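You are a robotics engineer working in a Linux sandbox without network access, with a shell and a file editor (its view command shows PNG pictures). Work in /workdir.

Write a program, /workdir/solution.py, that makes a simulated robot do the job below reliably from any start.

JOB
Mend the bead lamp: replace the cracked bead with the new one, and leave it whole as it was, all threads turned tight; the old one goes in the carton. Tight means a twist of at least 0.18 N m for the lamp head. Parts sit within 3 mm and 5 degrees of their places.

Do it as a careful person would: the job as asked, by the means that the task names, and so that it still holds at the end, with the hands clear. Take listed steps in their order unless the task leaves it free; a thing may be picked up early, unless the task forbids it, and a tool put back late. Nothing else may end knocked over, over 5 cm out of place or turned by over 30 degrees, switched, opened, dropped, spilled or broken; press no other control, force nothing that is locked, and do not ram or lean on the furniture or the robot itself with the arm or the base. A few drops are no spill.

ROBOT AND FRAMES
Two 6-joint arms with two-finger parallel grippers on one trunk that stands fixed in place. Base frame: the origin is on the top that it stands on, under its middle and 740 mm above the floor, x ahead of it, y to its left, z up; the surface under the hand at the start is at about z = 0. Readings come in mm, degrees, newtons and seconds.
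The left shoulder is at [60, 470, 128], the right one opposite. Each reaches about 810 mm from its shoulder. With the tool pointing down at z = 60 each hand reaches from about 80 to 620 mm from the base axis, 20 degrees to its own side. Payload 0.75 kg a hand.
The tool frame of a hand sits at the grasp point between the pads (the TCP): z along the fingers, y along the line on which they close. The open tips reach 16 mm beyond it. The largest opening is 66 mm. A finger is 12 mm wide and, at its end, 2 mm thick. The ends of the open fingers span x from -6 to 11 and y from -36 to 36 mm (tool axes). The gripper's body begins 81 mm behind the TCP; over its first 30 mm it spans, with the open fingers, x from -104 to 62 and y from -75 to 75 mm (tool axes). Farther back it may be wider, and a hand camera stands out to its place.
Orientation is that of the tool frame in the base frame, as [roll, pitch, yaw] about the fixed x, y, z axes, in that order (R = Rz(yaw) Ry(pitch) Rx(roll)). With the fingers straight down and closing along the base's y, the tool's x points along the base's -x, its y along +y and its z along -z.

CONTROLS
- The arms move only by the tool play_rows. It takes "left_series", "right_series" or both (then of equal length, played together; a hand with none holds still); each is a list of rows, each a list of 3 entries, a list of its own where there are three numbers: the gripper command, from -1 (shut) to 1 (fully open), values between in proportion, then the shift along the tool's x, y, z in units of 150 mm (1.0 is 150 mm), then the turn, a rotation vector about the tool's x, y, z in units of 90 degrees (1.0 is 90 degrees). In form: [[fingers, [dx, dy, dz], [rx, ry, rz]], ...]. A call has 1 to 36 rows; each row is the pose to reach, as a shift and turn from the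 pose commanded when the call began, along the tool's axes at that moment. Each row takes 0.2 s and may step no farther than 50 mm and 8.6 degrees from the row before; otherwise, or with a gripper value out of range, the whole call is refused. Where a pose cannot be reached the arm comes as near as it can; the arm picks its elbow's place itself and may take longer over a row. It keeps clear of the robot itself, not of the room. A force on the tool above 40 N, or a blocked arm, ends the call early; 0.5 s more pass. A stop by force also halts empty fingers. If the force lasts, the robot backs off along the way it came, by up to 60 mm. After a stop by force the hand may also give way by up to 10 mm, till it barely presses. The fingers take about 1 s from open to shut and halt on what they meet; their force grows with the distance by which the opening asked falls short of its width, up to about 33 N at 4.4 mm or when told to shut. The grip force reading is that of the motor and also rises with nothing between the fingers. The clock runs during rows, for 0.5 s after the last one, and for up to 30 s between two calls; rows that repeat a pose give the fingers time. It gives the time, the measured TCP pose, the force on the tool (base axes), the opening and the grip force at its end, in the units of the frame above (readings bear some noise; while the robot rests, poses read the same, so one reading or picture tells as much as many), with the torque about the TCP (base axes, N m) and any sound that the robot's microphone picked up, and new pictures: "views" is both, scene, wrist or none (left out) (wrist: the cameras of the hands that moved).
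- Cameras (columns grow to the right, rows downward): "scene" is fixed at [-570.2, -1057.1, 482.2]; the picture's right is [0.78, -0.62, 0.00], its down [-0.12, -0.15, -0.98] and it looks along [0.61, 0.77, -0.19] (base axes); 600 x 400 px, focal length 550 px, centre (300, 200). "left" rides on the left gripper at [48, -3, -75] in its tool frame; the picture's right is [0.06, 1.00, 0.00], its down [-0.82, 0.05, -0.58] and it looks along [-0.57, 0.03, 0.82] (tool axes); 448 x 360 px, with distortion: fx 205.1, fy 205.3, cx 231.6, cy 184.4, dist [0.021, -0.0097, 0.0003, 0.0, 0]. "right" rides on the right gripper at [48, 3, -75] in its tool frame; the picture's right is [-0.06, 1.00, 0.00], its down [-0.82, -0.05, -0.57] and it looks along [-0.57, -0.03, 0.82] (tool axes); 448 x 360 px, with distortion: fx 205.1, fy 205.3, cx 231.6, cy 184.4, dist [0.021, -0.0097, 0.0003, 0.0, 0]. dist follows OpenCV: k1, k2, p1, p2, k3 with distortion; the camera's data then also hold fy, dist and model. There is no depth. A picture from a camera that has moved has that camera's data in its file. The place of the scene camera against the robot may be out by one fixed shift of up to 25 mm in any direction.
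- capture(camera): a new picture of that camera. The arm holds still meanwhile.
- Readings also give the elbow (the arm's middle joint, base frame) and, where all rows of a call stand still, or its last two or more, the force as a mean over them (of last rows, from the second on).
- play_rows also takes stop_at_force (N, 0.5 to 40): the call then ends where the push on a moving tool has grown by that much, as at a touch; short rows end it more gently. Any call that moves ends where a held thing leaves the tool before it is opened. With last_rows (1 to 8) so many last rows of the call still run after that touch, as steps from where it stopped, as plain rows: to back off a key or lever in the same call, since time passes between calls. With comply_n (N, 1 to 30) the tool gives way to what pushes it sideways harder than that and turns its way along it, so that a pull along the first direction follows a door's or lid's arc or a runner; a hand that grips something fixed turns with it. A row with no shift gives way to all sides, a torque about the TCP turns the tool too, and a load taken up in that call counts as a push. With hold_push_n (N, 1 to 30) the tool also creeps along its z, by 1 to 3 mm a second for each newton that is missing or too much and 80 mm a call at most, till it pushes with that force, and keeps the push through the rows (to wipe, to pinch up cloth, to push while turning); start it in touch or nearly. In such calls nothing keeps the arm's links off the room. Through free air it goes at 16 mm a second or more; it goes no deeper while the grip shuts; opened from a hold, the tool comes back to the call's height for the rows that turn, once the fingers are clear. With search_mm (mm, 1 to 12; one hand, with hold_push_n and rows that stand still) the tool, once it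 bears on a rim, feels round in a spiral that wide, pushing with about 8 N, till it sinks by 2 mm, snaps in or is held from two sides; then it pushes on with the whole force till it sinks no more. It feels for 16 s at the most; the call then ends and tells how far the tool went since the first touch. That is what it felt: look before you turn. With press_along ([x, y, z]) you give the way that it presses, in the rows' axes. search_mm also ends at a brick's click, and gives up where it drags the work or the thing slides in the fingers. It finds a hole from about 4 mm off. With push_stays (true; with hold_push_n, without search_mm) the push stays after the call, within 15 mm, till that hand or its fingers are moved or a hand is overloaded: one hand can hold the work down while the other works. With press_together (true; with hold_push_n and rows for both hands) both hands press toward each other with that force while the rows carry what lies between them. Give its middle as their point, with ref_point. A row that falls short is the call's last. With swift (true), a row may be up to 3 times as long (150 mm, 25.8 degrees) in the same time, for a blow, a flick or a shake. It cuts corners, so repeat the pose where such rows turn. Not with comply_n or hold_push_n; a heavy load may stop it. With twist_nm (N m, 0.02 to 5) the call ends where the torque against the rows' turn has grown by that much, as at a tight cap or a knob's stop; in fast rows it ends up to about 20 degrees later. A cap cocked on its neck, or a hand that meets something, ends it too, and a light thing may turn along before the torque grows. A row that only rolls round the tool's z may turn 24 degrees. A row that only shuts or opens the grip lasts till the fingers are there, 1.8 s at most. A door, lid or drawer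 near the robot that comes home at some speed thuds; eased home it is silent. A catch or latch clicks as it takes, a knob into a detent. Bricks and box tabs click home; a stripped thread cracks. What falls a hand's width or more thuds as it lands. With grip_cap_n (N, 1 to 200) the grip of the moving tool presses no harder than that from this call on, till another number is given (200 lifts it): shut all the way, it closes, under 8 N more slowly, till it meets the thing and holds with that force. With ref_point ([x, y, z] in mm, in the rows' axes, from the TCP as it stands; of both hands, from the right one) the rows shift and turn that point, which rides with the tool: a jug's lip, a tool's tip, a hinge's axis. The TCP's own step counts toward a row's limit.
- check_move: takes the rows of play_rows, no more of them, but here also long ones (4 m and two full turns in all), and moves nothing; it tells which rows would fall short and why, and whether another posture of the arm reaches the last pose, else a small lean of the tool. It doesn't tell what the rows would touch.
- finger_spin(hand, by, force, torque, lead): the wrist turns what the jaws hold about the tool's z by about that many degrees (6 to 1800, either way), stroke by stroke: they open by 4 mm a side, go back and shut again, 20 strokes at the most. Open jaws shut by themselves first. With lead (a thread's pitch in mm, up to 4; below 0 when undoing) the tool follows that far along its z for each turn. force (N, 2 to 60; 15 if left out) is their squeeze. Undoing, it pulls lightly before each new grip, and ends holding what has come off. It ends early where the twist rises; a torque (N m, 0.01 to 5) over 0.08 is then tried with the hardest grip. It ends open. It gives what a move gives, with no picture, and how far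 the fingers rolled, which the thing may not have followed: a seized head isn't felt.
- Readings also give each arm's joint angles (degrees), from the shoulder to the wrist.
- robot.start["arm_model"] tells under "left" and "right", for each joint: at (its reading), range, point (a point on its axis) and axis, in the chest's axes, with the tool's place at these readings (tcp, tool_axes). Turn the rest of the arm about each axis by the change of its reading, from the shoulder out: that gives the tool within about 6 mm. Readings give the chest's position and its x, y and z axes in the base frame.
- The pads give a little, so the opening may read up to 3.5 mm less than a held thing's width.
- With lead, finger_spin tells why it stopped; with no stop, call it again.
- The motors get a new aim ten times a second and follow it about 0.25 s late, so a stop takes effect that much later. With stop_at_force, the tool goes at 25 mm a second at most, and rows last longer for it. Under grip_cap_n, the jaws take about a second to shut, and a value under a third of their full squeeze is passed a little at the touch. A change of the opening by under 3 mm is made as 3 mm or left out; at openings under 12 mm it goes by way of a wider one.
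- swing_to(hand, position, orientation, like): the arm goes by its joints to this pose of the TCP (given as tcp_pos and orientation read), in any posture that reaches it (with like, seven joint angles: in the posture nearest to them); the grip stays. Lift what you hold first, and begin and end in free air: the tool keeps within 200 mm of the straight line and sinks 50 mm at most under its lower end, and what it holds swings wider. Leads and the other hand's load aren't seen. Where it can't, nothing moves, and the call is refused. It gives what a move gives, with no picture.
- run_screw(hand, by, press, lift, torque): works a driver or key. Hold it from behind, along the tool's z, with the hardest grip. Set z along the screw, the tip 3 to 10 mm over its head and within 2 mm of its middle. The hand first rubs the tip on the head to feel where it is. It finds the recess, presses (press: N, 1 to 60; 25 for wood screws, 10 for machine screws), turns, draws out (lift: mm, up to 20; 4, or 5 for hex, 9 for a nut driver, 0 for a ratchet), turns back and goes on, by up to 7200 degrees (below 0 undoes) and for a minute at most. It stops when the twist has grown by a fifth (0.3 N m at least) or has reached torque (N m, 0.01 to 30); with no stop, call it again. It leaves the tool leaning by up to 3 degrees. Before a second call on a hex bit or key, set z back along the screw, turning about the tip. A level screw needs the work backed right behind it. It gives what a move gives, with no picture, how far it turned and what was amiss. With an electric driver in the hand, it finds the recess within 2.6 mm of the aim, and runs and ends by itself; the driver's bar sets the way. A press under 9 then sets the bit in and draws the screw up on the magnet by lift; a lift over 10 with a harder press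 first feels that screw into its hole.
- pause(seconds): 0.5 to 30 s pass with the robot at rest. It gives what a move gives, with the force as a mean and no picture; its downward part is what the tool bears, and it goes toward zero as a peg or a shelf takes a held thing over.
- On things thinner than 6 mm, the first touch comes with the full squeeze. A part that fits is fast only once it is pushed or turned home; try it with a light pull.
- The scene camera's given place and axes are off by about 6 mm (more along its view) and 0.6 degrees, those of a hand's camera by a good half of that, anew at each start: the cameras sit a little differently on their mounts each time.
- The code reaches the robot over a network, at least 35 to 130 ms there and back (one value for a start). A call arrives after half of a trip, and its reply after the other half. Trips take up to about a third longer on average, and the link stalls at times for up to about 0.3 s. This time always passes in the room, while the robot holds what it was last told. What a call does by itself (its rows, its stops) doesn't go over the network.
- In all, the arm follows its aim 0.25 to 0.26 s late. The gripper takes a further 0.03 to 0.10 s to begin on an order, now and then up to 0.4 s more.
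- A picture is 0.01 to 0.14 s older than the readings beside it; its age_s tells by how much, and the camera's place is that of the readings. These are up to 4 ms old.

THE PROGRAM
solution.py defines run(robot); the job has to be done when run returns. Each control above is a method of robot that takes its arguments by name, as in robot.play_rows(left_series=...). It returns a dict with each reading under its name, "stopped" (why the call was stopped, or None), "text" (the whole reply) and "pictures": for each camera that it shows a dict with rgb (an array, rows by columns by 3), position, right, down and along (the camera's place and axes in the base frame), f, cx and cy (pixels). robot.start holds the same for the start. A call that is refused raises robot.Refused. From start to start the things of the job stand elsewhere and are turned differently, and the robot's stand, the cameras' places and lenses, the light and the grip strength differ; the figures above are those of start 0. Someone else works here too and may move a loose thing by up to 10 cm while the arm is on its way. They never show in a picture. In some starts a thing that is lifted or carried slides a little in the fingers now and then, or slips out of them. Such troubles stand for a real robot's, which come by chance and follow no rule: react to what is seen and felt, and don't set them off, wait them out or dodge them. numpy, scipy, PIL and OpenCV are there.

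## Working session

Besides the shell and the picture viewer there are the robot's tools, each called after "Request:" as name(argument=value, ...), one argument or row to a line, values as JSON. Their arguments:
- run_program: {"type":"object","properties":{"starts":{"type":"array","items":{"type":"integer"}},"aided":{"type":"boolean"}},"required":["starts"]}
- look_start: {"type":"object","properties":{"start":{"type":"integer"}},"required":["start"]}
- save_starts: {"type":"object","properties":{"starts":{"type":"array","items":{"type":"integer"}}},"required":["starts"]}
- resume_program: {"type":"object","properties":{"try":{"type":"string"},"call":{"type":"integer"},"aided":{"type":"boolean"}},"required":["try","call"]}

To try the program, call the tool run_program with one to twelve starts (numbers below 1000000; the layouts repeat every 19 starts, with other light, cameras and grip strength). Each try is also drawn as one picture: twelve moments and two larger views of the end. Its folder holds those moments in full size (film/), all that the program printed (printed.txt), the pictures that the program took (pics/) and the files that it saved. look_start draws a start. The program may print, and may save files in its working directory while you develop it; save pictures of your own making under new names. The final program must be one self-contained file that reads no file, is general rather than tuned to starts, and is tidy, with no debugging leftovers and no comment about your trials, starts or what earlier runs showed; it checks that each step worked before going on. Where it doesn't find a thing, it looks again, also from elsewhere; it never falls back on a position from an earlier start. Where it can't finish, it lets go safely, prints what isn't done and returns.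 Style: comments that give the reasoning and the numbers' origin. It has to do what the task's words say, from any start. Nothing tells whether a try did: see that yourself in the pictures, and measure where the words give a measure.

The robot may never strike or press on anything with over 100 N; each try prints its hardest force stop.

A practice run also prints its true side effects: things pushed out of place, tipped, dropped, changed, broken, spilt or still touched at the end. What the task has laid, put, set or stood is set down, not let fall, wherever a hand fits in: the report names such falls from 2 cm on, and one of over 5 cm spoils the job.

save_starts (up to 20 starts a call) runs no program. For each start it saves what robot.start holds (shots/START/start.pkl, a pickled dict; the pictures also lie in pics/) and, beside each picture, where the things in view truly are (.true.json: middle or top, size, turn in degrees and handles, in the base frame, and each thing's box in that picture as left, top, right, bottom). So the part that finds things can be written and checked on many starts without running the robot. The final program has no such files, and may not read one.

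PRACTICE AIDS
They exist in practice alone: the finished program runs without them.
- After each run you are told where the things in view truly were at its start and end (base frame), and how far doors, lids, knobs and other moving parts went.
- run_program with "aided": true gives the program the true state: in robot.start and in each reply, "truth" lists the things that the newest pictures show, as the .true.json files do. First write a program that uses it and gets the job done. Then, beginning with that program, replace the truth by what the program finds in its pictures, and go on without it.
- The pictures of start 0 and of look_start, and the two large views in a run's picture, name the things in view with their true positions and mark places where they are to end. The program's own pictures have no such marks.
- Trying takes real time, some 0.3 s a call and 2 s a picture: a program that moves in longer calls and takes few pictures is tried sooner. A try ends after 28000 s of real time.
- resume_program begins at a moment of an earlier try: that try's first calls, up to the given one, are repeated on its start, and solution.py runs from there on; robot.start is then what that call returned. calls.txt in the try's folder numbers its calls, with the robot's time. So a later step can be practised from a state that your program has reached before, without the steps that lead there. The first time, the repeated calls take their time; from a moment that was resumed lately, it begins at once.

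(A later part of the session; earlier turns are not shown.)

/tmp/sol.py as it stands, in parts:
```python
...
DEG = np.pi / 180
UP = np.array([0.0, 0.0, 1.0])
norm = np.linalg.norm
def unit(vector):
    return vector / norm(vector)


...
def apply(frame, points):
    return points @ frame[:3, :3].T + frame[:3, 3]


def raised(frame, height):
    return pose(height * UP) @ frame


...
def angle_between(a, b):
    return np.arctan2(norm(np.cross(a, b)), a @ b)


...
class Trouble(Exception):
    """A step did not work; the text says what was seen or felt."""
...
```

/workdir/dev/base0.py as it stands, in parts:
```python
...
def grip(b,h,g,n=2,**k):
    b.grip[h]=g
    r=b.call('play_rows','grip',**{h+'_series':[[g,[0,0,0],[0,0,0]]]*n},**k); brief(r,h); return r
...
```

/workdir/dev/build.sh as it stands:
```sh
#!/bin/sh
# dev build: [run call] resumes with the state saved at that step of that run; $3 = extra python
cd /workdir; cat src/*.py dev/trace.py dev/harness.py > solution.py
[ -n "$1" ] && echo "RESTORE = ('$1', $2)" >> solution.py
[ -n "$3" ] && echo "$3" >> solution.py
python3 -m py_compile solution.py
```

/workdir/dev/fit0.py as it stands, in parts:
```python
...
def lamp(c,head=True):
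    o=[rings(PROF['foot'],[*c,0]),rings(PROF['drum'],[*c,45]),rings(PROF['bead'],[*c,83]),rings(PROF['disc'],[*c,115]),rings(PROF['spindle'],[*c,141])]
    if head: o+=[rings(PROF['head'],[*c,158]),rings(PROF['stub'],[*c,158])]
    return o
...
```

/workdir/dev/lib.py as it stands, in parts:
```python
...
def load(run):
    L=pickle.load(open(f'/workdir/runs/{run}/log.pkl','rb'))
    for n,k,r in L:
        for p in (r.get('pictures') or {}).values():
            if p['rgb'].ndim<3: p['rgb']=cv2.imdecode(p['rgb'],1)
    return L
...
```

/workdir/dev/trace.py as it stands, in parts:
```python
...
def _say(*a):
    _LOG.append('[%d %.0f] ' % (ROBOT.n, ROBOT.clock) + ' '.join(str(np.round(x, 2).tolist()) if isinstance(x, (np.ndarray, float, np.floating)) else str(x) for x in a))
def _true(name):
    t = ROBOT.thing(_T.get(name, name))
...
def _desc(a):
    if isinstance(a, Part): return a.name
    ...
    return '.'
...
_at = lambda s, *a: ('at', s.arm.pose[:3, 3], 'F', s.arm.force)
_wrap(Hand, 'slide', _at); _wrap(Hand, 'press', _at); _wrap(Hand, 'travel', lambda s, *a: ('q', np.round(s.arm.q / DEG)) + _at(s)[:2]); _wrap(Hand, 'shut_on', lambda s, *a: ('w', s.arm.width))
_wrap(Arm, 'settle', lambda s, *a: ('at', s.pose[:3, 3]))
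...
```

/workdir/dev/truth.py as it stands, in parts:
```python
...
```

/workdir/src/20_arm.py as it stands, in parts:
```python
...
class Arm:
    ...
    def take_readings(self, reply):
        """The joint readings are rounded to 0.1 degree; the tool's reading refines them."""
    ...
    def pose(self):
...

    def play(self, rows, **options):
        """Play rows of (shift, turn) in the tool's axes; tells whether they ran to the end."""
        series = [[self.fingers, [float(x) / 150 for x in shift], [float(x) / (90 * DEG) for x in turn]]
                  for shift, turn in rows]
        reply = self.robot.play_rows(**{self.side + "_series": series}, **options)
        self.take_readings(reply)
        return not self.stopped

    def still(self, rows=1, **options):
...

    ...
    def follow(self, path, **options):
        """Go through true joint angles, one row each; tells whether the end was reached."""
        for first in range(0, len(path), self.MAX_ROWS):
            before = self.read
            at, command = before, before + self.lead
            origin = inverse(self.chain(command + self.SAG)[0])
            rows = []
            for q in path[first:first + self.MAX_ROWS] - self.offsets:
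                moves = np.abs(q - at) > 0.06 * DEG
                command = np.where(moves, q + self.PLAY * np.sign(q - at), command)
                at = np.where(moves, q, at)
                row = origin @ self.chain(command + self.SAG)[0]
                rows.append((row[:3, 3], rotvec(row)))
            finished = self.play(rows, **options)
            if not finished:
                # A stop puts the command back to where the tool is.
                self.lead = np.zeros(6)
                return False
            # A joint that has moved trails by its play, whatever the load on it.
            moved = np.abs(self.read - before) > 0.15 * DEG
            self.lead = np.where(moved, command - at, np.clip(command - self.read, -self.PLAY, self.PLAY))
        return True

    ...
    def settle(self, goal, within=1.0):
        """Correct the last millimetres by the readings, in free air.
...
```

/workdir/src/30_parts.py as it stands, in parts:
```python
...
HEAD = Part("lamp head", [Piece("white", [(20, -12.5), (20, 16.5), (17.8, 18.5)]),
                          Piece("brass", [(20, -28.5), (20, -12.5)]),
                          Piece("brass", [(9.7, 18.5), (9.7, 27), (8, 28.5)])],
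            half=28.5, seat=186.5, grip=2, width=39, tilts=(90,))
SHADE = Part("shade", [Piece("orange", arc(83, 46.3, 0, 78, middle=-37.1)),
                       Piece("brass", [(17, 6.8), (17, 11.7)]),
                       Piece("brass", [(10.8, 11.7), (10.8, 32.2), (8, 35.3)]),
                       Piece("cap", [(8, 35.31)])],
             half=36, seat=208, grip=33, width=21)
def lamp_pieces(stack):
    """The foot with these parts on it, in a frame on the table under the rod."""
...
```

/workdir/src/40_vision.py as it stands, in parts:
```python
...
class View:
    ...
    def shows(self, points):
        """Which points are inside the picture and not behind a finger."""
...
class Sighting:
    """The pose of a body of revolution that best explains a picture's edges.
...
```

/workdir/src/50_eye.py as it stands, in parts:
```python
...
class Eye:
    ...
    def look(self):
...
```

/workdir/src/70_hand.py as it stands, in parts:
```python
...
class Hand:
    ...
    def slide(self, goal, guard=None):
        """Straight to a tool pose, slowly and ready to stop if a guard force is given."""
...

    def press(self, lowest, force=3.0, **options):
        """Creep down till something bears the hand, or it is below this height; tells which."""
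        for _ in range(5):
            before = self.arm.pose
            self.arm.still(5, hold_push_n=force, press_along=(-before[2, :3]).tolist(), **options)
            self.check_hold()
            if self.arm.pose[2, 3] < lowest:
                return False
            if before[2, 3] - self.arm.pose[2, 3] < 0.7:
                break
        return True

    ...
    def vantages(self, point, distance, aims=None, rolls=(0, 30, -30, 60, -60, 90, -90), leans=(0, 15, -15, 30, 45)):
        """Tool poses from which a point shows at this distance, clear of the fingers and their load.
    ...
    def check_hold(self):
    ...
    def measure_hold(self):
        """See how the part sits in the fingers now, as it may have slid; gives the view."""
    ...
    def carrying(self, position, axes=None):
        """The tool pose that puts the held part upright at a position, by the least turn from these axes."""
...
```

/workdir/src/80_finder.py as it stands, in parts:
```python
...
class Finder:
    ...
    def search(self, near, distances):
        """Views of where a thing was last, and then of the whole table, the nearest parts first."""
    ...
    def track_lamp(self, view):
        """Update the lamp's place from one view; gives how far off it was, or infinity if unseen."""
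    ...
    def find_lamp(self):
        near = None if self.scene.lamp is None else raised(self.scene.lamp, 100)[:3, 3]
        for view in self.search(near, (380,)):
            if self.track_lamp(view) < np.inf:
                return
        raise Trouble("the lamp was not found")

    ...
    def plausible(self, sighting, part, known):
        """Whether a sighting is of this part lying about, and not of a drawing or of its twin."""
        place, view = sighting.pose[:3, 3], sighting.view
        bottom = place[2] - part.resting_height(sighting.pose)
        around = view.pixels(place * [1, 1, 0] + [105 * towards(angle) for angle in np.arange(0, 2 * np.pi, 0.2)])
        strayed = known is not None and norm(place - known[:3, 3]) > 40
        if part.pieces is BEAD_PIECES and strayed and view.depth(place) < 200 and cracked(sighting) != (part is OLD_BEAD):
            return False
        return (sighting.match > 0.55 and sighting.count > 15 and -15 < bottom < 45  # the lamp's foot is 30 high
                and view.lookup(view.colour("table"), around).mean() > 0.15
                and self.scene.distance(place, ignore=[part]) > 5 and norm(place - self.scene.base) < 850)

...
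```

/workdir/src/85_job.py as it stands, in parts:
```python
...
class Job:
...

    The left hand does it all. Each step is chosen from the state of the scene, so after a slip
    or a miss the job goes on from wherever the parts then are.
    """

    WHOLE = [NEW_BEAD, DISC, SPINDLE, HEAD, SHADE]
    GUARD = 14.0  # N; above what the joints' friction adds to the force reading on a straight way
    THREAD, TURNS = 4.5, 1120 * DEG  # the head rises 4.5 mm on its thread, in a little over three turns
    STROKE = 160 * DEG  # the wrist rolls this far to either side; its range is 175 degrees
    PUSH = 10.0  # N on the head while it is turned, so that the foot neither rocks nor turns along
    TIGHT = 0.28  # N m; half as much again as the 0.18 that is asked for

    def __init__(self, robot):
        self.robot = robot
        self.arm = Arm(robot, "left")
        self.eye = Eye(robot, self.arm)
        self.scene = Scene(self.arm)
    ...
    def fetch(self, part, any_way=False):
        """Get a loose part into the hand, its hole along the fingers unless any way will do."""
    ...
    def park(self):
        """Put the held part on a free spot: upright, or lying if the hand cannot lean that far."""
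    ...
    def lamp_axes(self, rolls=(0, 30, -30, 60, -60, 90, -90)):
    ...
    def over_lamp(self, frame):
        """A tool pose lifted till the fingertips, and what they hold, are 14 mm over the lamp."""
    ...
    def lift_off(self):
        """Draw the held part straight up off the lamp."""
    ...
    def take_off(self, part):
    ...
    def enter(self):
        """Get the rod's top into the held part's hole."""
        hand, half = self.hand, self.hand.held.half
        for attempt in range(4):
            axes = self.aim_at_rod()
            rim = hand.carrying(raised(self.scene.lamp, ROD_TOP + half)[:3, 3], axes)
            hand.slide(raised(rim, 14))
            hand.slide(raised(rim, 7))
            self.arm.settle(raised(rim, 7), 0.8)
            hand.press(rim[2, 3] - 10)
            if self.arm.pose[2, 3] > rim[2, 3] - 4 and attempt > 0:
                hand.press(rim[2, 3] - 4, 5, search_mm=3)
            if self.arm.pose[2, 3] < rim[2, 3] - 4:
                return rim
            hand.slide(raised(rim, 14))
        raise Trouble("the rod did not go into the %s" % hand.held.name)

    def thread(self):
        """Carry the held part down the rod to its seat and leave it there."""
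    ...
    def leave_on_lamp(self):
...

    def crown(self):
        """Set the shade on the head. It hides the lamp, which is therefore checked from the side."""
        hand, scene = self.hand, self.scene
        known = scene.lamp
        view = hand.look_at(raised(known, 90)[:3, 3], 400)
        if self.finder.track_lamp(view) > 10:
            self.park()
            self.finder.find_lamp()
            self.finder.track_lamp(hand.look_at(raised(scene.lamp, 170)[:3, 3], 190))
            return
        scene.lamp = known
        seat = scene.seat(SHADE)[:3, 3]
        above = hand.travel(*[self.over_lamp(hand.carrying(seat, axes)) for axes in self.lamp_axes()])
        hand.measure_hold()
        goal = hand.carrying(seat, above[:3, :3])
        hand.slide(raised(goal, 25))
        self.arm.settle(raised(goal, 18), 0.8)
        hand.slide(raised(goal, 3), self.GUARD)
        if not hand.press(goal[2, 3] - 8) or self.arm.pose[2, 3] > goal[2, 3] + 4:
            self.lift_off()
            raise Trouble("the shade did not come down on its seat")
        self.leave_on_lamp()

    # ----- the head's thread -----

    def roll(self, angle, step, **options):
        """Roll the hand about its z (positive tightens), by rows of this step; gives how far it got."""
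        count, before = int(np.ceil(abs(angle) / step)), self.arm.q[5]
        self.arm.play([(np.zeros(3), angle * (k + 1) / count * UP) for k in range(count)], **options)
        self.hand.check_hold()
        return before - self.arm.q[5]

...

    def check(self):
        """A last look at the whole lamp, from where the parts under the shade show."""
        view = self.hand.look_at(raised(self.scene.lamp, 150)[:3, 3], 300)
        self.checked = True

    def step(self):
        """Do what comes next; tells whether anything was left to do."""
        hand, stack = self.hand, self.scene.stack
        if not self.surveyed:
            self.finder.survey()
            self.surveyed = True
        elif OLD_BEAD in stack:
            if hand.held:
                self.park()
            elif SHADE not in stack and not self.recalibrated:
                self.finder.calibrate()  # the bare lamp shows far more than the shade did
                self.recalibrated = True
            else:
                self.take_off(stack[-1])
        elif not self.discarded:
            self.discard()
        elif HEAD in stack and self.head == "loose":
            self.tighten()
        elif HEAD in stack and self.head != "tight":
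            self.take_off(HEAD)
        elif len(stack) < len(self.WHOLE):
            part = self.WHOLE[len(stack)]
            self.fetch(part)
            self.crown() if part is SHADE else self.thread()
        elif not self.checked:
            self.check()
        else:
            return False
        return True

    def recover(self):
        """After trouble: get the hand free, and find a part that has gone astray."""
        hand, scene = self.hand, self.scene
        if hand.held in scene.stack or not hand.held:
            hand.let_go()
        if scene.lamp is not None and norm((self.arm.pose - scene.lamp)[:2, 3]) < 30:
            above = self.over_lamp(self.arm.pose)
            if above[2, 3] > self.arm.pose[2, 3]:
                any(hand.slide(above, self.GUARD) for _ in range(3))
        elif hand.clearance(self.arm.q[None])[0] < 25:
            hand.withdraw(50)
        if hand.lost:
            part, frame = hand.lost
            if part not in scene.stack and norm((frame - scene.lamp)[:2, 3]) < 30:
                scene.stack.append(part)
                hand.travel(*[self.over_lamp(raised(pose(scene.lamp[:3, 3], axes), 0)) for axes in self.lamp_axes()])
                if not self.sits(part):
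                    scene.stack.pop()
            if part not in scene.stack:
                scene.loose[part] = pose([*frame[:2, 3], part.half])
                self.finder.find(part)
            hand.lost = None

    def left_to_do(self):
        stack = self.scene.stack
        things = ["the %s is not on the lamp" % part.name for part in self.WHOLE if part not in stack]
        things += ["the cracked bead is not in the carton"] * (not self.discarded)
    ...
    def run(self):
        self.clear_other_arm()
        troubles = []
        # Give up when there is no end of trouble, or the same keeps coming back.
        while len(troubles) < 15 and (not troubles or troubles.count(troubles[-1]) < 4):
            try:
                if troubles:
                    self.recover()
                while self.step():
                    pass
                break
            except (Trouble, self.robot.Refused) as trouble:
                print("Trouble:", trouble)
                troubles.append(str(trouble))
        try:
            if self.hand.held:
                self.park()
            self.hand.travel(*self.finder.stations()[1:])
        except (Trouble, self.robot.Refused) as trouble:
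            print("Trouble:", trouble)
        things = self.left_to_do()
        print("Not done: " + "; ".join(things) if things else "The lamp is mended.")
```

View /workdir/viz/m.png

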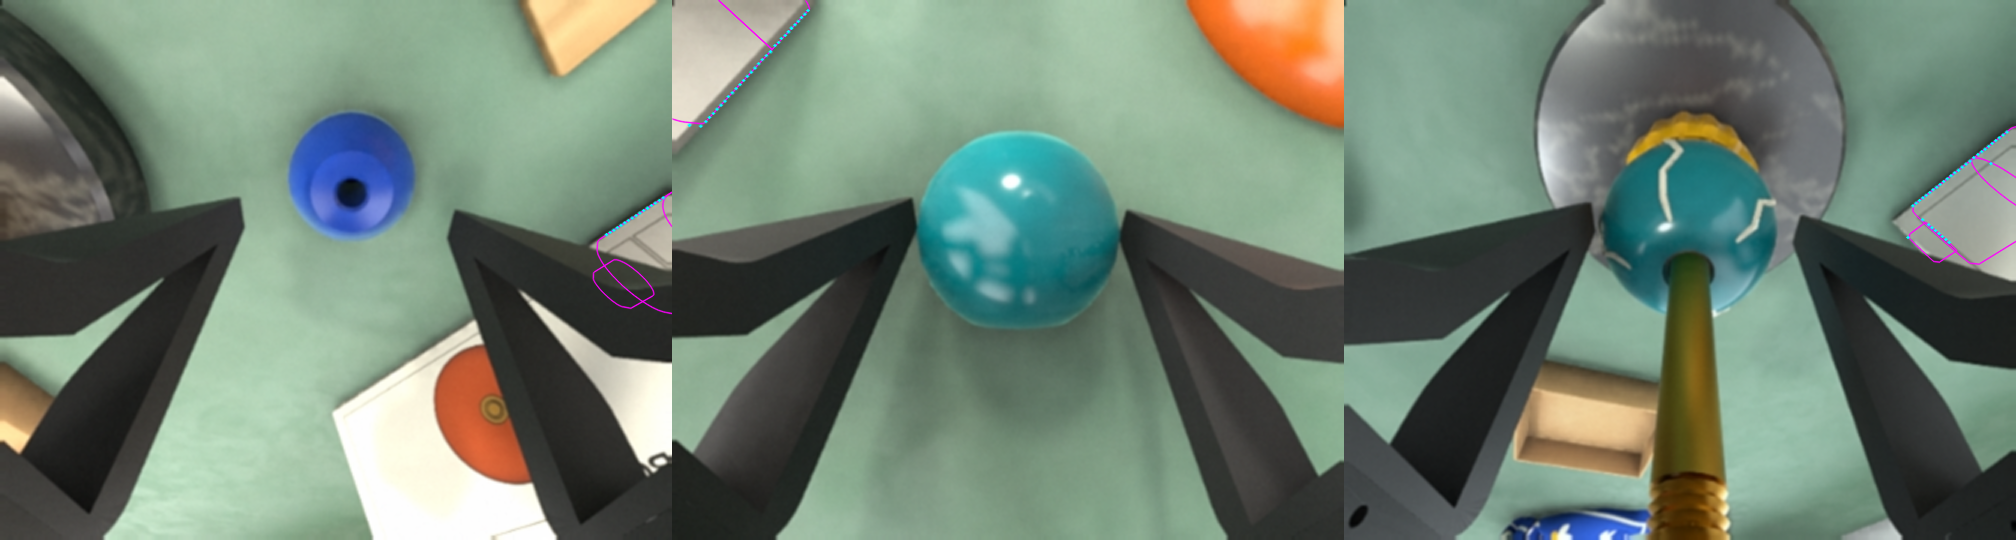

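```bash
cd /workdir && python3 dev/truth.py 011_start2 377 412 "lamp head" "lamp foot"; python3 - <<'E'
exec(open('/workdir/dev/lib.py').read())
L=load('011_start2')
for n in range(380,412):
    if 'left_joint angles' in L[n][2]: print(n,L[n][2]['left_joint angles'],L[n][2]['left_orientation'],L[n][2]['left_wrist_torque'], L[n][2]['clock'])
print(L[381][2]['text'])
E
```

```text
377 4 1.0 [ 3.3  2.7 53.5] [0.2 0.5 0.6] {'stop_at_force': 14.0} [181.0, 27.0, 193.3] F [1.6, -7.0, 1.3] M 0.02 w 66.0 
379 1 1.0 [-2.4  0.8  0.3] [-0.  -0.  -0.4]  [180.2, 29.7, 191.3] F [1.8, -7.5, 2.9] M -0.01 w 66.0 
380 1 -1.0 [0. 0. 0.] [0. 0. 0.]  [180.6, 29.8, 191.2] F [3.3, -6.8, 1.5] M -0.02 w 38.8 
381 32 -1.0 [0. 0. 0.] [  0.   0. 320.] {'hold_push_n': 10.0, 'twist_nm': 0.1} [179.4, 29.8, 187.4] F [-0.2, 3.7, 6.9] M 0.04 w 38.8  | lamp head [183.0, 35.0, 189.0] y-9.0 t0
382 1 0.696969696969697 [0. 0. 0.] [0. 0. 0.]  [179.8, 30.0, 187.4] F [0.5, -0.3, -0.4] M -0.02 w 55.8 
383 15 0.696969696969697 [0. 0. 0.] [  -0.    -0.  -319.1]  [179.7, 30.4, 179.0] F [0.3, -0.6, 1.0] M -0.02 w 55.8 
385 2 0.696969696969697 [ 4.6 -1.8 -4.1] [-1.1 -3.1 -1.1]  [180.7, 27.4, 180.2] F [-1.6, 6.1, -2.0] M 0.02 w 55.8 
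386 2 0.696969696969697 [ -4.1   0.8 -26.6] [1.  3.  0.4]  [180.2, 29.0, 192.1] F [0.3, -2.8, 0.0] M -0.02 w 55.8 
387 1 -1.0 [0. 0. 0.] [0. 0. 0.]  [180.2, 29.3, 192.5] F [1.3, -6.2, 0.4] M -0.07 w 39.4 
388 32 -1.0 [0. 0. 0.] [  0.   0. 320.] {'hold_push_n': 10.0, 'twist_nm': 0.1} [179.8, 29.3, 188.4] F [-0.2, 1.8, 10.0] M 0.04 w 39.4  | lamp head [183.0, 35.0, 188.0] y29.0 t0
389 1 0.696969696969697 [0. 0. 0.] [0. 0. 0.]  [180.2, 29.5, 188.4] F [0.4, 1.1, 0.0] M -0.03 w 56.1 
390 15 0.696969696969697 [0. 0. 0.] [  -0.    -0.  -319.5]  [180.3, 29.1, 180.9] F [0.1, 0.0, 0.8] M 0.01 w 56.1 
392 2 0.696969696969697 [ 0.5 -1.4  4.9] [-1.5 -3.4 -1.7]  [180.5, 29.1, 174.1] F [-1.2, 5.6, -2.1] M -0.01 w 56.1 
393 2 0.696969696969697 [ -2.5   1.3 -30.3] [1.7 3.5 1.3]  [181.7, 29.9, 188.8] F [0.5, 0.7, -2.1] M -0.03 w 56.1 
394 1 0.696969696969697 [ 2.   0.7 -1.6] [ 0.2  0.7 -0.5]  [181.3, 28.5, 191.4] F [1.5, -2.1, -0.6] M 0.01 w 56.1 
395 1 -1.0 [0. 0. 0.] [0. 0. 0.]  [180.4, 28.3, 192.0] F [-0.1, 1.1, -4.6] M 0.0 w 39.4 
396 32 -1.0 [0. 0. 0.] [  0.   0. 320.] {'hold_push_n': 10.0, 'twist_nm': 0.1} [180.1, 28.8, 187.5] F [-0.9, 2.9, 16.4] M 0.04 w 39.4  | lamp head [183.0, 35.0, 187.0] y66.0 t0
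397 1 0.696969696969697 [0. 0. 0.] [0. 0. 0.]  [180.5, 29.0, 187.5] F [0.8, 0.1, 0.6] M -0.02 w 56.4 
398 15 0.696969696969697 [0. 0. 0.] [  -0.    -0.  -319.2]  [180.9, 27.3, 177.1] F [0.1, 1.1, 1.0] M 0.01 w 56.4 
400 2 0.696969696969697 [-2.3 -0.7  1.8] [-1.9 -4.4 -1.2]  [179.8, 30.0, 173.5] F [-1.6, 6.2, -1.8] M 0.0 w 56.4 
401 2 0.696969696969697 [ -0.3  -0.3 -29.6] [1.5 4.4 0.8]  [180.3, 28.2, 189.8] F [-0.2, -3.0, -0.1] M -0.03 w 56.4 
402 1 -1.0 [0. 0. 0.] [0. 0. 0.]  [180.3, 27.9, 190.3] F [0.8, -1.9, -2.9] M 0.04 w 39.1 
403 32 -1.0 [0. 0. 0.] [  0.   0. 320.] {'hold_push_n': 10.0, 'twist_nm': 0.1} [180.3, 29.0, 189.3] F [0.2, -3.0, 5.6] M -0.13 w 39.1  | lamp foot [183.0, 34.0, 85.0] y-85.0 t0 | lamp head [183.0, 34.0, 186.0] y-49.0 t0
404 1 0.696969696969697 [0. 0. 0.] [0. 0. 0.]  [180.2, 29.1, 189.1] F [1.0, -2.6, 1.6] M -0.01 w 56.1 
405 6 0.696969696969697 [0. 0. 0.] [  -0.   -0. -115.]  [180.1, 29.1, 188.9] F [-1.1, 1.5, -1.2] M 0.0 w 56.1 
407 2 0.696969696969697 [-1.4 -1.4 14.6] [-0.9 -4.5 -0.4]  [180.7, 30.6, 178.0] F [-1.3, 5.3, -2.5] M 0.0 w 56.1 
408 2 0.696969696969697 [ -0.6  -0.3 -24.6] [1.  3.1 1. ]  [182.1, 28.9, 186.6] F [0.6, -0.5, -1.7] M 0.02 w 56.1 
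409 1 -1.0 [0. 0. 0.] [0. 0. 0.]  [180.9, 28.8, 186.9] F [-1.0, -3.4, 0.7] M 0.04 w 38.8 
410 36 -1.0 [0. 0. 0.] [ 0.  0. 72.] {'hold_push_n': 10.0, 'twist_nm': 0.28} [181.0, 29.1, 186.7] F [-0.3, -0.2, 0.0] M -0.07 w 38.8  | lamp head [183.0, 34.0, 186.0] y-65.0 t0
411 1 1.0 [0. 0. 0.] [0. 0. 0.]  [180.8, 29.2, 186.6] F [0.9, -3.5, 1.1] M 0.0 w 66.0 
412 4 1.0 [  4.4  -3.8 -45.1] [-1.  -1.4 -0.1]  [181.0, 28.6, 235.1] F [-1.2, 6.2, -2.2] M -0.02 w 66.0 
380 [75.1, 18.1, 0.0, 72.6, -0.9, 87.4, 161.6] [-178.5, -1.4, -93.5] [0.23, 0.21, -0.02] 606.8
381 [75.2, 15.8, 0.0, 76.9, -0.8, 82.3, -157.7] [178.9, -4.9, -52.9] [-0.48, 0.33, 0.04] 616.6
382 [75.2, 15.8, 0.0, 76.9, -0.9, 82.4, -157.7] [179.0, -4.9, -52.9] [-0.09, 0.02, -0.02] 618.5
383 [75.2, 16.8, 0.0, 76.9, -0.9, 82.6, 160.2] [-177.9, -3.1, -95.0] [0.1, -0.03, -0.02] 622.2
385 [75.2, 19.9, 0.0, 72.0, -0.9, 87.8, 161.4] [-179.0, 0.0, -93.8] [-0.14, -0.06, 0.02] 623.3
386 [75.2, 18.7, 0.0, 71.6, -1.0, 88.3, 161.4] [-178.6, -1.0, -93.7] [0.04, 0.03, -0.02] 624.4
387 [75.2, 18.6, 0.0, 71.6, -1.1, 88.4, 161.5] [-178.5, -0.9, -93.7] [0.2, 0.43, -0.07] 626.1
388 [75.2, 16.3, 0.0, 75.9, -0.9, 83.4, -157.8] [179.2, -4.4, -53.0] [0.07, 0.33, 0.04] 633.9
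389 [75.2, 16.3, 0.0, 75.9, -1.1, 83.4, -158.1] [179.3, -4.4, -53.3] [-0.09, 0.06, -0.03] 635.8
390 [75.2, 17.0, 0.0, 76.3, -1.0, 83.0, 160.3] [-177.8, -3.1, -95.0] [0.13, 0.03, 0.01] 639.4
392 [75.0, 20.0, 0.0, 73.0, -0.7, 87.3, 161.9] [-179.4, 0.6, -93.1] [-0.13, -0.1, -0.01] 640.5
393 [74.9, 18.5, 0.0, 72.5, -0.9, 87.5, 161.1] [-178.6, -1.1, -93.9] [-0.12, 0.01, -0.03] 641.6
394 [75.1, 18.2, 0.0, 72.5, -1.0, 87.2, 161.7] [-178.4, -1.7, -93.4] [0.11, 0.02, 0.01] 642.4
395 [75.3, 18.1, 0.0, 72.4, -1.2, 87.2, 161.9] [-178.2, -1.7, -93.5] [-0.18, 0.0, 0.0] 644.1
396 [75.2, 15.9, 0.0, 76.7, -1.0, 82.3, -157.7] [178.9, -5.1, -52.9] [0.23, 0.2, 0.04] 653.5
397 [75.2, 15.9, 0.0, 76.7, -1.1, 82.2, -157.8] [179.1, -5.1, -53.0] [-0.11, 0.03, -0.02] 655.4
398 [75.2, 16.9, 0.0, 77.2, -1.1, 81.4, 160.4] [-177.5, -3.8, -94.9] [0.0, -0.04, 0.01] 659.1
400 [75.1, 20.1, 0.0, 73.0, -0.9, 87.6, 161.6] [-179.4, 1.0, -93.5] [-0.19, -0.06, 0.0] 660.2
401 [75.1, 18.2, 0.0, 72.7, -0.8, 86.9, 161.2] [-178.5, -1.8, -93.9] [0.14, 0.01, -0.03] 661.3
402 [75.1, 18.2, 0.0, 72.7, -0.8, 86.8, 161.2] [-178.5, -1.9, -93.9] [0.0, -0.15, 0.04] 662.8
403 [75.0, 16.6, 0.0, 75.3, -0.6, 83.9, 46.0] [-177.5, 3.4, 151.0] [0.31, -0.24, -0.13] 667.2
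404 [75.0, 16.6, 0.0, 75.4, -0.6, 83.9, 46.4] [-177.4, 3.3, 151.4] [0.14, 0.01, -0.01] 668.3
405 [75.0, 16.6, 0.0, 75.4, -0.6, 83.8, 161.3] [-178.1, -3.7, -93.8] [-0.12, -0.01, 0.0] 670.1
407 [75.0, 19.2, 0.0, 73.5, -0.9, 87.0, 162.0] [-179.0, 0.1, -93.0] [-0.17, 0.03, 0.0] 671.2
408 [75.0, 19.0, 0.0, 72.3, -1.1, 87.6, 161.4] [-178.6, -0.7, -93.7] [-0.02, 0.07, 0.02] 672.3
409 [75.2, 18.9, 0.0, 72.2, -1.1, 87.7, 161.3] [-178.6, -0.7, -93.8] [0.2, -0.29, 0.04] 674.0
410 [75.0, 16.9, 0.0, 75.3, -0.8, 83.9, 145.0] [-177.2, -2.6, -110.1] [-0.14, 0.02, -0.07] 678.9
411 [75.0, 16.9, 0.0, 75.4, -0.7, 83.9, 145.0] [-177.2, -2.7, -110.1] [0.15, 0.02, 0.0] 680.1
clock: 616.6
left_tcp_pos: [179.4, 29.8, 187.4]
left_orientation: [178.9, -4.9, -52.9]
left_wrist_force: [-0.2, 3.7, 6.9]
left_wrist_torque: [-0.48, 0.33, 0.04]
left_width: 38.8
left_grasp_force: 27.1
left_joint angles: [75.2, 15.8, 0.0, 76.9, -0.8, 82.3, -157.7]
left_elbow: [96.2, 335.0, 400.0]
right_tcp_pos: [295.5, -471.8, 331.9]
right_orientation: [179.5, 0.6, 179.8]
right_wrist_force: [0.1, 0.2, 0.1]
right_wrist_torque: [-0.03, 0.0, 0.01]
right_width: 66.0
right_grasp_force: 0.1
right_joint angles: [-0.8, -20.4, 0.0, 90.6, 0.5, 109.2, -0.6]
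right_elbow: [11.1, -468.9, 429.8]
left joints allow a turn about the tool's z of: [10.0, -330.0]
chest position: [-0.1, -0.0, 127.9]
chest axes: [[1.0, 0.0, 0.0], [0.0, 1.0, 0.0], [0.0, 0.0, 1.0]]
```

```bash
cd /workdir && python3 - <<'E'
exec(open('/workdir/dev/lib.py').read())
for run in ('009_start2','009_start6'):
    L=load(run); S=pickle.load(open(f'/workdir/runs/{run}/states.pkl','rb'))
    ks=[k for k in S if not isinstance(k,tuple)]
    def clock(n):
        while 'clock' not in L[n][2]: n-=1
        return L[n][2]['clock']
    print(run,[(k,int(clock(k))) for k in ks])
    from collections import Counter
    c=Counter(); m=Counter()
    for n in range(1,len(L)):
        name,k,r=L[n]; dt=clock(n)-clock(n-1)
        if name=='capture': t='cap'
        else:
            s=k.get('left_series') or k.get('right_series'); z=not np.any(s[-1][1]) and not np.any(s[-1][2])
            t='push' if 'hold_push_n' in k else 'guard' if 'stop_at_force' in k else ('grip' if len(s)==1 else 'still') if z else 'roll' if not np.any(s[-1][1]) else 'short' if len(s)<=2 else 'move'
        c[t]+=dt; m[t]+=1
    print({t:(int(c[t]),m[t]) for t in c})
E
```

```text
009_start2 [(1, 3), (20, 40), (32, 59), (45, 72), (54, 85), (65, 109), (109, 180), (119, 196), (132, 217), (143, 236), (160, 263), (172, 285), (188, 315), (203, 334), (281, 455), (315, 507), (349, 557), (373, 593), (417, 671)]
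{'move': (368, 118), 'cap': (0, 94), 'short': (72, 79), 'guard': (80, 30), 'grip': (68, 51), 'still': (19, 19), 'push': (48, 30), 'roll': (23, 7)}
009_start6 [(0, 0), (20, 36), (33, 56), (46, 69), (61, 84), (75, 98), (88, 111), (99, 130), (111, 156), (153, 225), (162, 242), (177, 261), (185, 271), (201, 292), (212, 310), (229, 339), (244, 358), (298, 437), (334, 487), (379, 540), (406, 582)]
{'move': (598, 206), 'cap': (0, 200), 'short': (77, 88), 'guard': (85, 32), 'grip': (54, 45), 'still': (16, 16), 'push': (46, 29), 'roll': (10, 3)}
```

```bash
cd /workdir && python3 - <<'E'
import re
def sub(f,a,b):
    s=open(f).read(); assert s.count(a)==1,(f,a,s.count(a)); open(f,'w').write(s.replace(a,b))
sub('src/20_arm.py','''        reply = self.robot.play_rows(**{self.side + "_series": series}, **options)
        self.take_readings(reply)
        return not self.stopped
''','''        before = self.read
        self.take_readings(self.robot.play_rows(**{self.side + "_series": series}, **options))
        if self.stopped:  # a stop puts the command back to where the tool is
            self.lead = np.zeros(6)
        elif self.fingers > -1:  # with nothing held, a joint moves only towards its command
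            travel = self.read - before
            self.lead = np.where(np.abs(travel) > 0.15 * DEG, self.PLAY * np.sign(travel), self.lead)
        return not self.stopped
''')
sub('src/20_arm.py','''            finished = self.play(rows, **options)
            if not finished:
                # A stop puts the command back to where the tool is.
                self.lead = np.zeros(6)
                return False
''','''            if not self.play(rows, **options):
                return False
''')
sub('src/80_finder.py','''        return (sighting.match > 0.55 and sighting.count > 15 and -15 < bottom < 45  # the lamp's foot is 30 high
''','''        return (sighting.match > 0.55 and sighting.count > 15 and -15 < bottom < 45  # the lamp's foot is 30 high
                and view.shows(apply(sighting.pose, part.points)).mean() > 0.6
''')
s=open('src/85_job.py').read()
a=s.index('    def crown(self):'); b=s.index("    # ----- the head's thread -----")
s=s[:a]+'''    def hover(self):
        """Bring the empty hand over the lamp, from where its top shows best."""
        self.hand.travel(*[self.over_lamp(pose(self.scene.lamp[:3, 3], axes)) for axes in self.lamp_axes()])

    def crown(self):
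        """Set the shade's socket on the head's peg, which the shade hides from the camera."""
        hand, scene = self.hand, self.scene
        if hand.held is not SHADE:
            self.hover()
            if self.finder.track_lamp(self.eye.look()) > 12:
                self.finder.find_lamp()
                raise Trouble("the lamp is not where it was")
        self.fetch(SHADE)
        # A look from afar tells whether the lamp was moved meanwhile; if not, the close one holds.
        known = scene.lamp
        self.finder.find_lamp()
        if norm((scene.lamp - known)[:2, 3]) < 7:
            scene.lamp = known
        seat = scene.seat(SHADE)[:3, 3]
        above = hand.travel(*[self.over_lamp(hand.carrying(seat, axes)) for axes in self.lamp_axes()])
        hand.measure_hold()
        goal = hand.carrying(seat, above[:3, :3])
        if hand.slide(raised(goal, self.PEG + 9), self.GUARD):
            self.arm.settle(raised(goal, self.PEG + 7), 0.8)
            if hand.press(goal[2, 3] - 8) and self.arm.pose[2, 3] > goal[2, 3] + self.PEG / 2:
                hand.feel_for_hole(4)
        if abs(self.arm.pose[2, 3] - goal[2, 3]) > self.PEG / 2 + 1:
            self.lift_off()
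            raise Trouble("the shade did not come down on its seat")
        self.leave_on_lamp()

'''+s[b:]
a=s.index('    def check(self):'); b=s.index("    def step(self):")
s=s[:a]+'''    def check(self):
        """A last look from the side, where the shade can be seen against the parts under it."""
        hand, scene = self.hand, self.scene
        for goal in hand.vantages(raised(scene.lamp, 130)[:3, 3], 330, leans=(15, 25))[:3]:
            hand.travel(goal)
            view = self.eye.look()
            body = Sighting(view, lamp_pieces(scene.stack[:-1]), scene.lamp, (5, 5, 1 * DEG),
                            [(SHADE.pieces, scene.seat(SHADE))])
            seat = body.pose @ pose(SHADE.seat * UP)
            shade = Sighting(view, SHADE.pieces, seat, (5, 5, 3 * DEG))
            if min(body.match, shade.match) > 0.5:
                # Distance from the camera is the least sure, so only the offset across the view counts.
                offset = norm(np.cross((shade.pose - seat)[:3, 3], unit((seat - view.camera)[:3, 3])))
                if offset > 4 or angle_between(shade.pose[:3, 2], seat[:3, 2]) > 4.5 * DEG:
                    self.take_off(SHADE)
                    raise Trouble("the shade did not sit square on the head")
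                self.checked = True
                return
        raise Trouble("the finished lamp could not be made out")

'''+s[b:]
s=s.replace('''    STROKE = 160''','''    PEG = 7.5  # the shade sinks this far from the top of the head's peg to its seat
    STROKE = 160''')
s=s.replace('''            if self.arm.pose[2, 3] > rim[2, 3] - 4 and attempt > 0:
                hand.press(rim[2, 3] - 4, 5, search_mm=3)
''','''            if self.arm.pose[2, 3] > rim[2, 3] - 4 and attempt > 0:
                hand.feel_for_hole(3)
''')
s=s.replace('''        elif len(stack) < len(self.WHOLE):
            part = self.WHOLE[len(stack)]
            self.fetch(part)
            self.crown() if part is SHADE else self.thread()
''','''        elif HEAD not in stack:
            self.fetch(self.WHOLE[len(stack)])
            self.thread()
        elif SHADE not in stack:
            self.crown()
''')
s=s.replace('''                hand.travel(*[self.over_lamp(raised(pose(scene.lamp[:3, 3], axes), 0)) for axes in self.lamp_axes()])
''','''                self.hover()
''')
s=s.replace('''    def recover(self):
        """After trouble: get the hand free, and find a part that has gone astray."""''','''    def recover(self, afresh):
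        """After trouble: get the hand free, and find a part that has gone astray.

        afresh also puts down what is held, so that the next try begins with a new grip.
        """''')
s=s.replace('''            hand.lost = None

    def left''','''            hand.lost = None
        if afresh and hand.held:
            self.park()

    def left''')
s=s.replace('''                    self.recover()
''','''                    self.recover(afresh=troubles.count(troubles[-1]) > 1)
''')
open('src/85_job.py','w').write(s)
sub('src/70_hand.py','''    def press(self, lowest, force=3.0, **options):
        """Creep down till something bears the hand, or it is below this height; tells which."""
        for _ in range(5):
            before = self.arm.pose
            self.arm.still(5, hold_push_n=force, press_along=(-before[2, :3]).tolist(), **options)
            self.check_hold()
''','''    def push_down(self, force, **options):
        self.arm.still(5, hold_push_n=force, press_along=(-self.arm.pose[2, :3]).tolist(), **options)
        self.check_hold()

    def feel_for_hole(self, radius):
        """The held part bears on a rim: circle round till it sinks. Its chamfers take only 1 mm."""
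        self.push_down(5, search_mm=radius)

    def press(self, lowest):
        """Creep down till something bears the hand with 3 N, or it is below this height; tells which."""
        for _ in range(5):
            before = self.arm.pose
            self.push_down(3)
''')
sub('src/80_finder.py','''        for view in self.search(near, (380,)):''','''        for view in self.search(near, (400,)):''')
E
sed -i "s/_wrap(Hand, 'slide', _at);/_wrap(Hand, 'slide', _at); _wrap(Hand, 'feel_for_hole', _at);/" dev/trace.py
cat >> dev/trace.py <<'E'
_Sinit = Sighting.__init__
def _sinit(s, *a, **k):
    _Sinit(s, *a, **k)
    if __import__('sys')._getframe(1).f_code.co_name == 'check': _say('   check', _desc(s), _true('lamp foot'), _true('shade'))
Sighting.__init__ = _sinit
E
dev/build.sh; grep -n "press(" src/*.py
```

```text
src/70_hand.py:133:    def press(self, lowest):
src/85_job.py:120:        if not hand.press(goal[2, 3] - 12) or self.arm.pose[2, 3] > goal[2, 3] + 7:
src/85_job.py:242:            hand.press(rim[2, 3] - 10)
src/85_job.py:258:            hand.press(seat - 10)
src/85_job.py:307:            if hand.press(goal[2, 3] - 8) and self.arm.pose[2, 3] > goal[2, 3] + self.PEG / 2:
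src/85_job.py:358:            hand.press(start[2, 3] - 10)
```

```bash
cd /workdir && dev/build.sh 009_start2 373 "LIMIT=5000"
```

```text
(no output)
```

Request:
resume_program(
  try="runs/009_start2",
  call=373,
  aided=true,
)

```text
start 2: the program ran to its end; ended at 724 s after 62 calls; force stops 0; side effects: none; picture: runs/012_start2/film.png
truly, at the start (base frame, mm): lamp foot middle [185.0, 27.0, 85.0], turned -88.0 degrees; yellow drum middle [185.0, 27.0, 45.0], turned -88.0 degrees; bead middle [277.0, 238.0, 26.0], turned -126.0 degrees; pink disc middle [185.0, 27.0, 115.0], turned -88.0 degrees; blue spindle middle [185.0, 27.0, 141.0], turned -88.0 degrees; dome shade middle [185.0, 27.0, 208.0], turned -88.0 degrees; cracked bead middle [185.0, 27.0, 83.0], turned -88.0 degrees; scrap tray top [191.0, -163.0, 4.0], turned -60.0 degrees; leaflet middle [405.0, 306.0, 133.0], turned -92.0 degrees; carton middle [191.0, -163.0, 14.0], turned -60.0 degrees; small board middle [208.0, 321.0, 4.0], turned -101.0 degrees
truly, at the end (base frame, mm): lamp foot middle [183.0, 34.0, 85.0], turned -85.0 degrees; yellow drum middle [183.0, 35.0, 45.0], turned -85.0 degrees; bead middle [183.0, 34.0, 83.0], turned 137.0 degrees; pink disc middle [183.0, 34.0, 115.0], turned -85.0 degrees; blue spindle middle [183.0, 34.0, 141.0], turned -83.0 degrees; dome shade middle [183.0, 34.0, 208.0], turned -82.0 degrees; cracked bead middle [192.0, -172.0, 27.0], turned -90.0 degrees; scrap tray top [191.0, -163.0, 4.0], turned -60.0 degrees; scarf middle [257.0, -521.0, 25.0], its own corners [[241.0, -539.0, 6.0], [222.0, -639.0, 36.0], [202.0, -584.0, 53.0], [360.0, -404.0, 1.0]], 25% lying open; leaflet middle [405.0, 306.0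, 133.0], turned -92.0 degrees; small board middle [208.0, 321.0, 4.0], turned -101.0 degrees
The lamp is mended.
real 248 s, cpu 2 s, clock 724, calls 435, pictures 103
```

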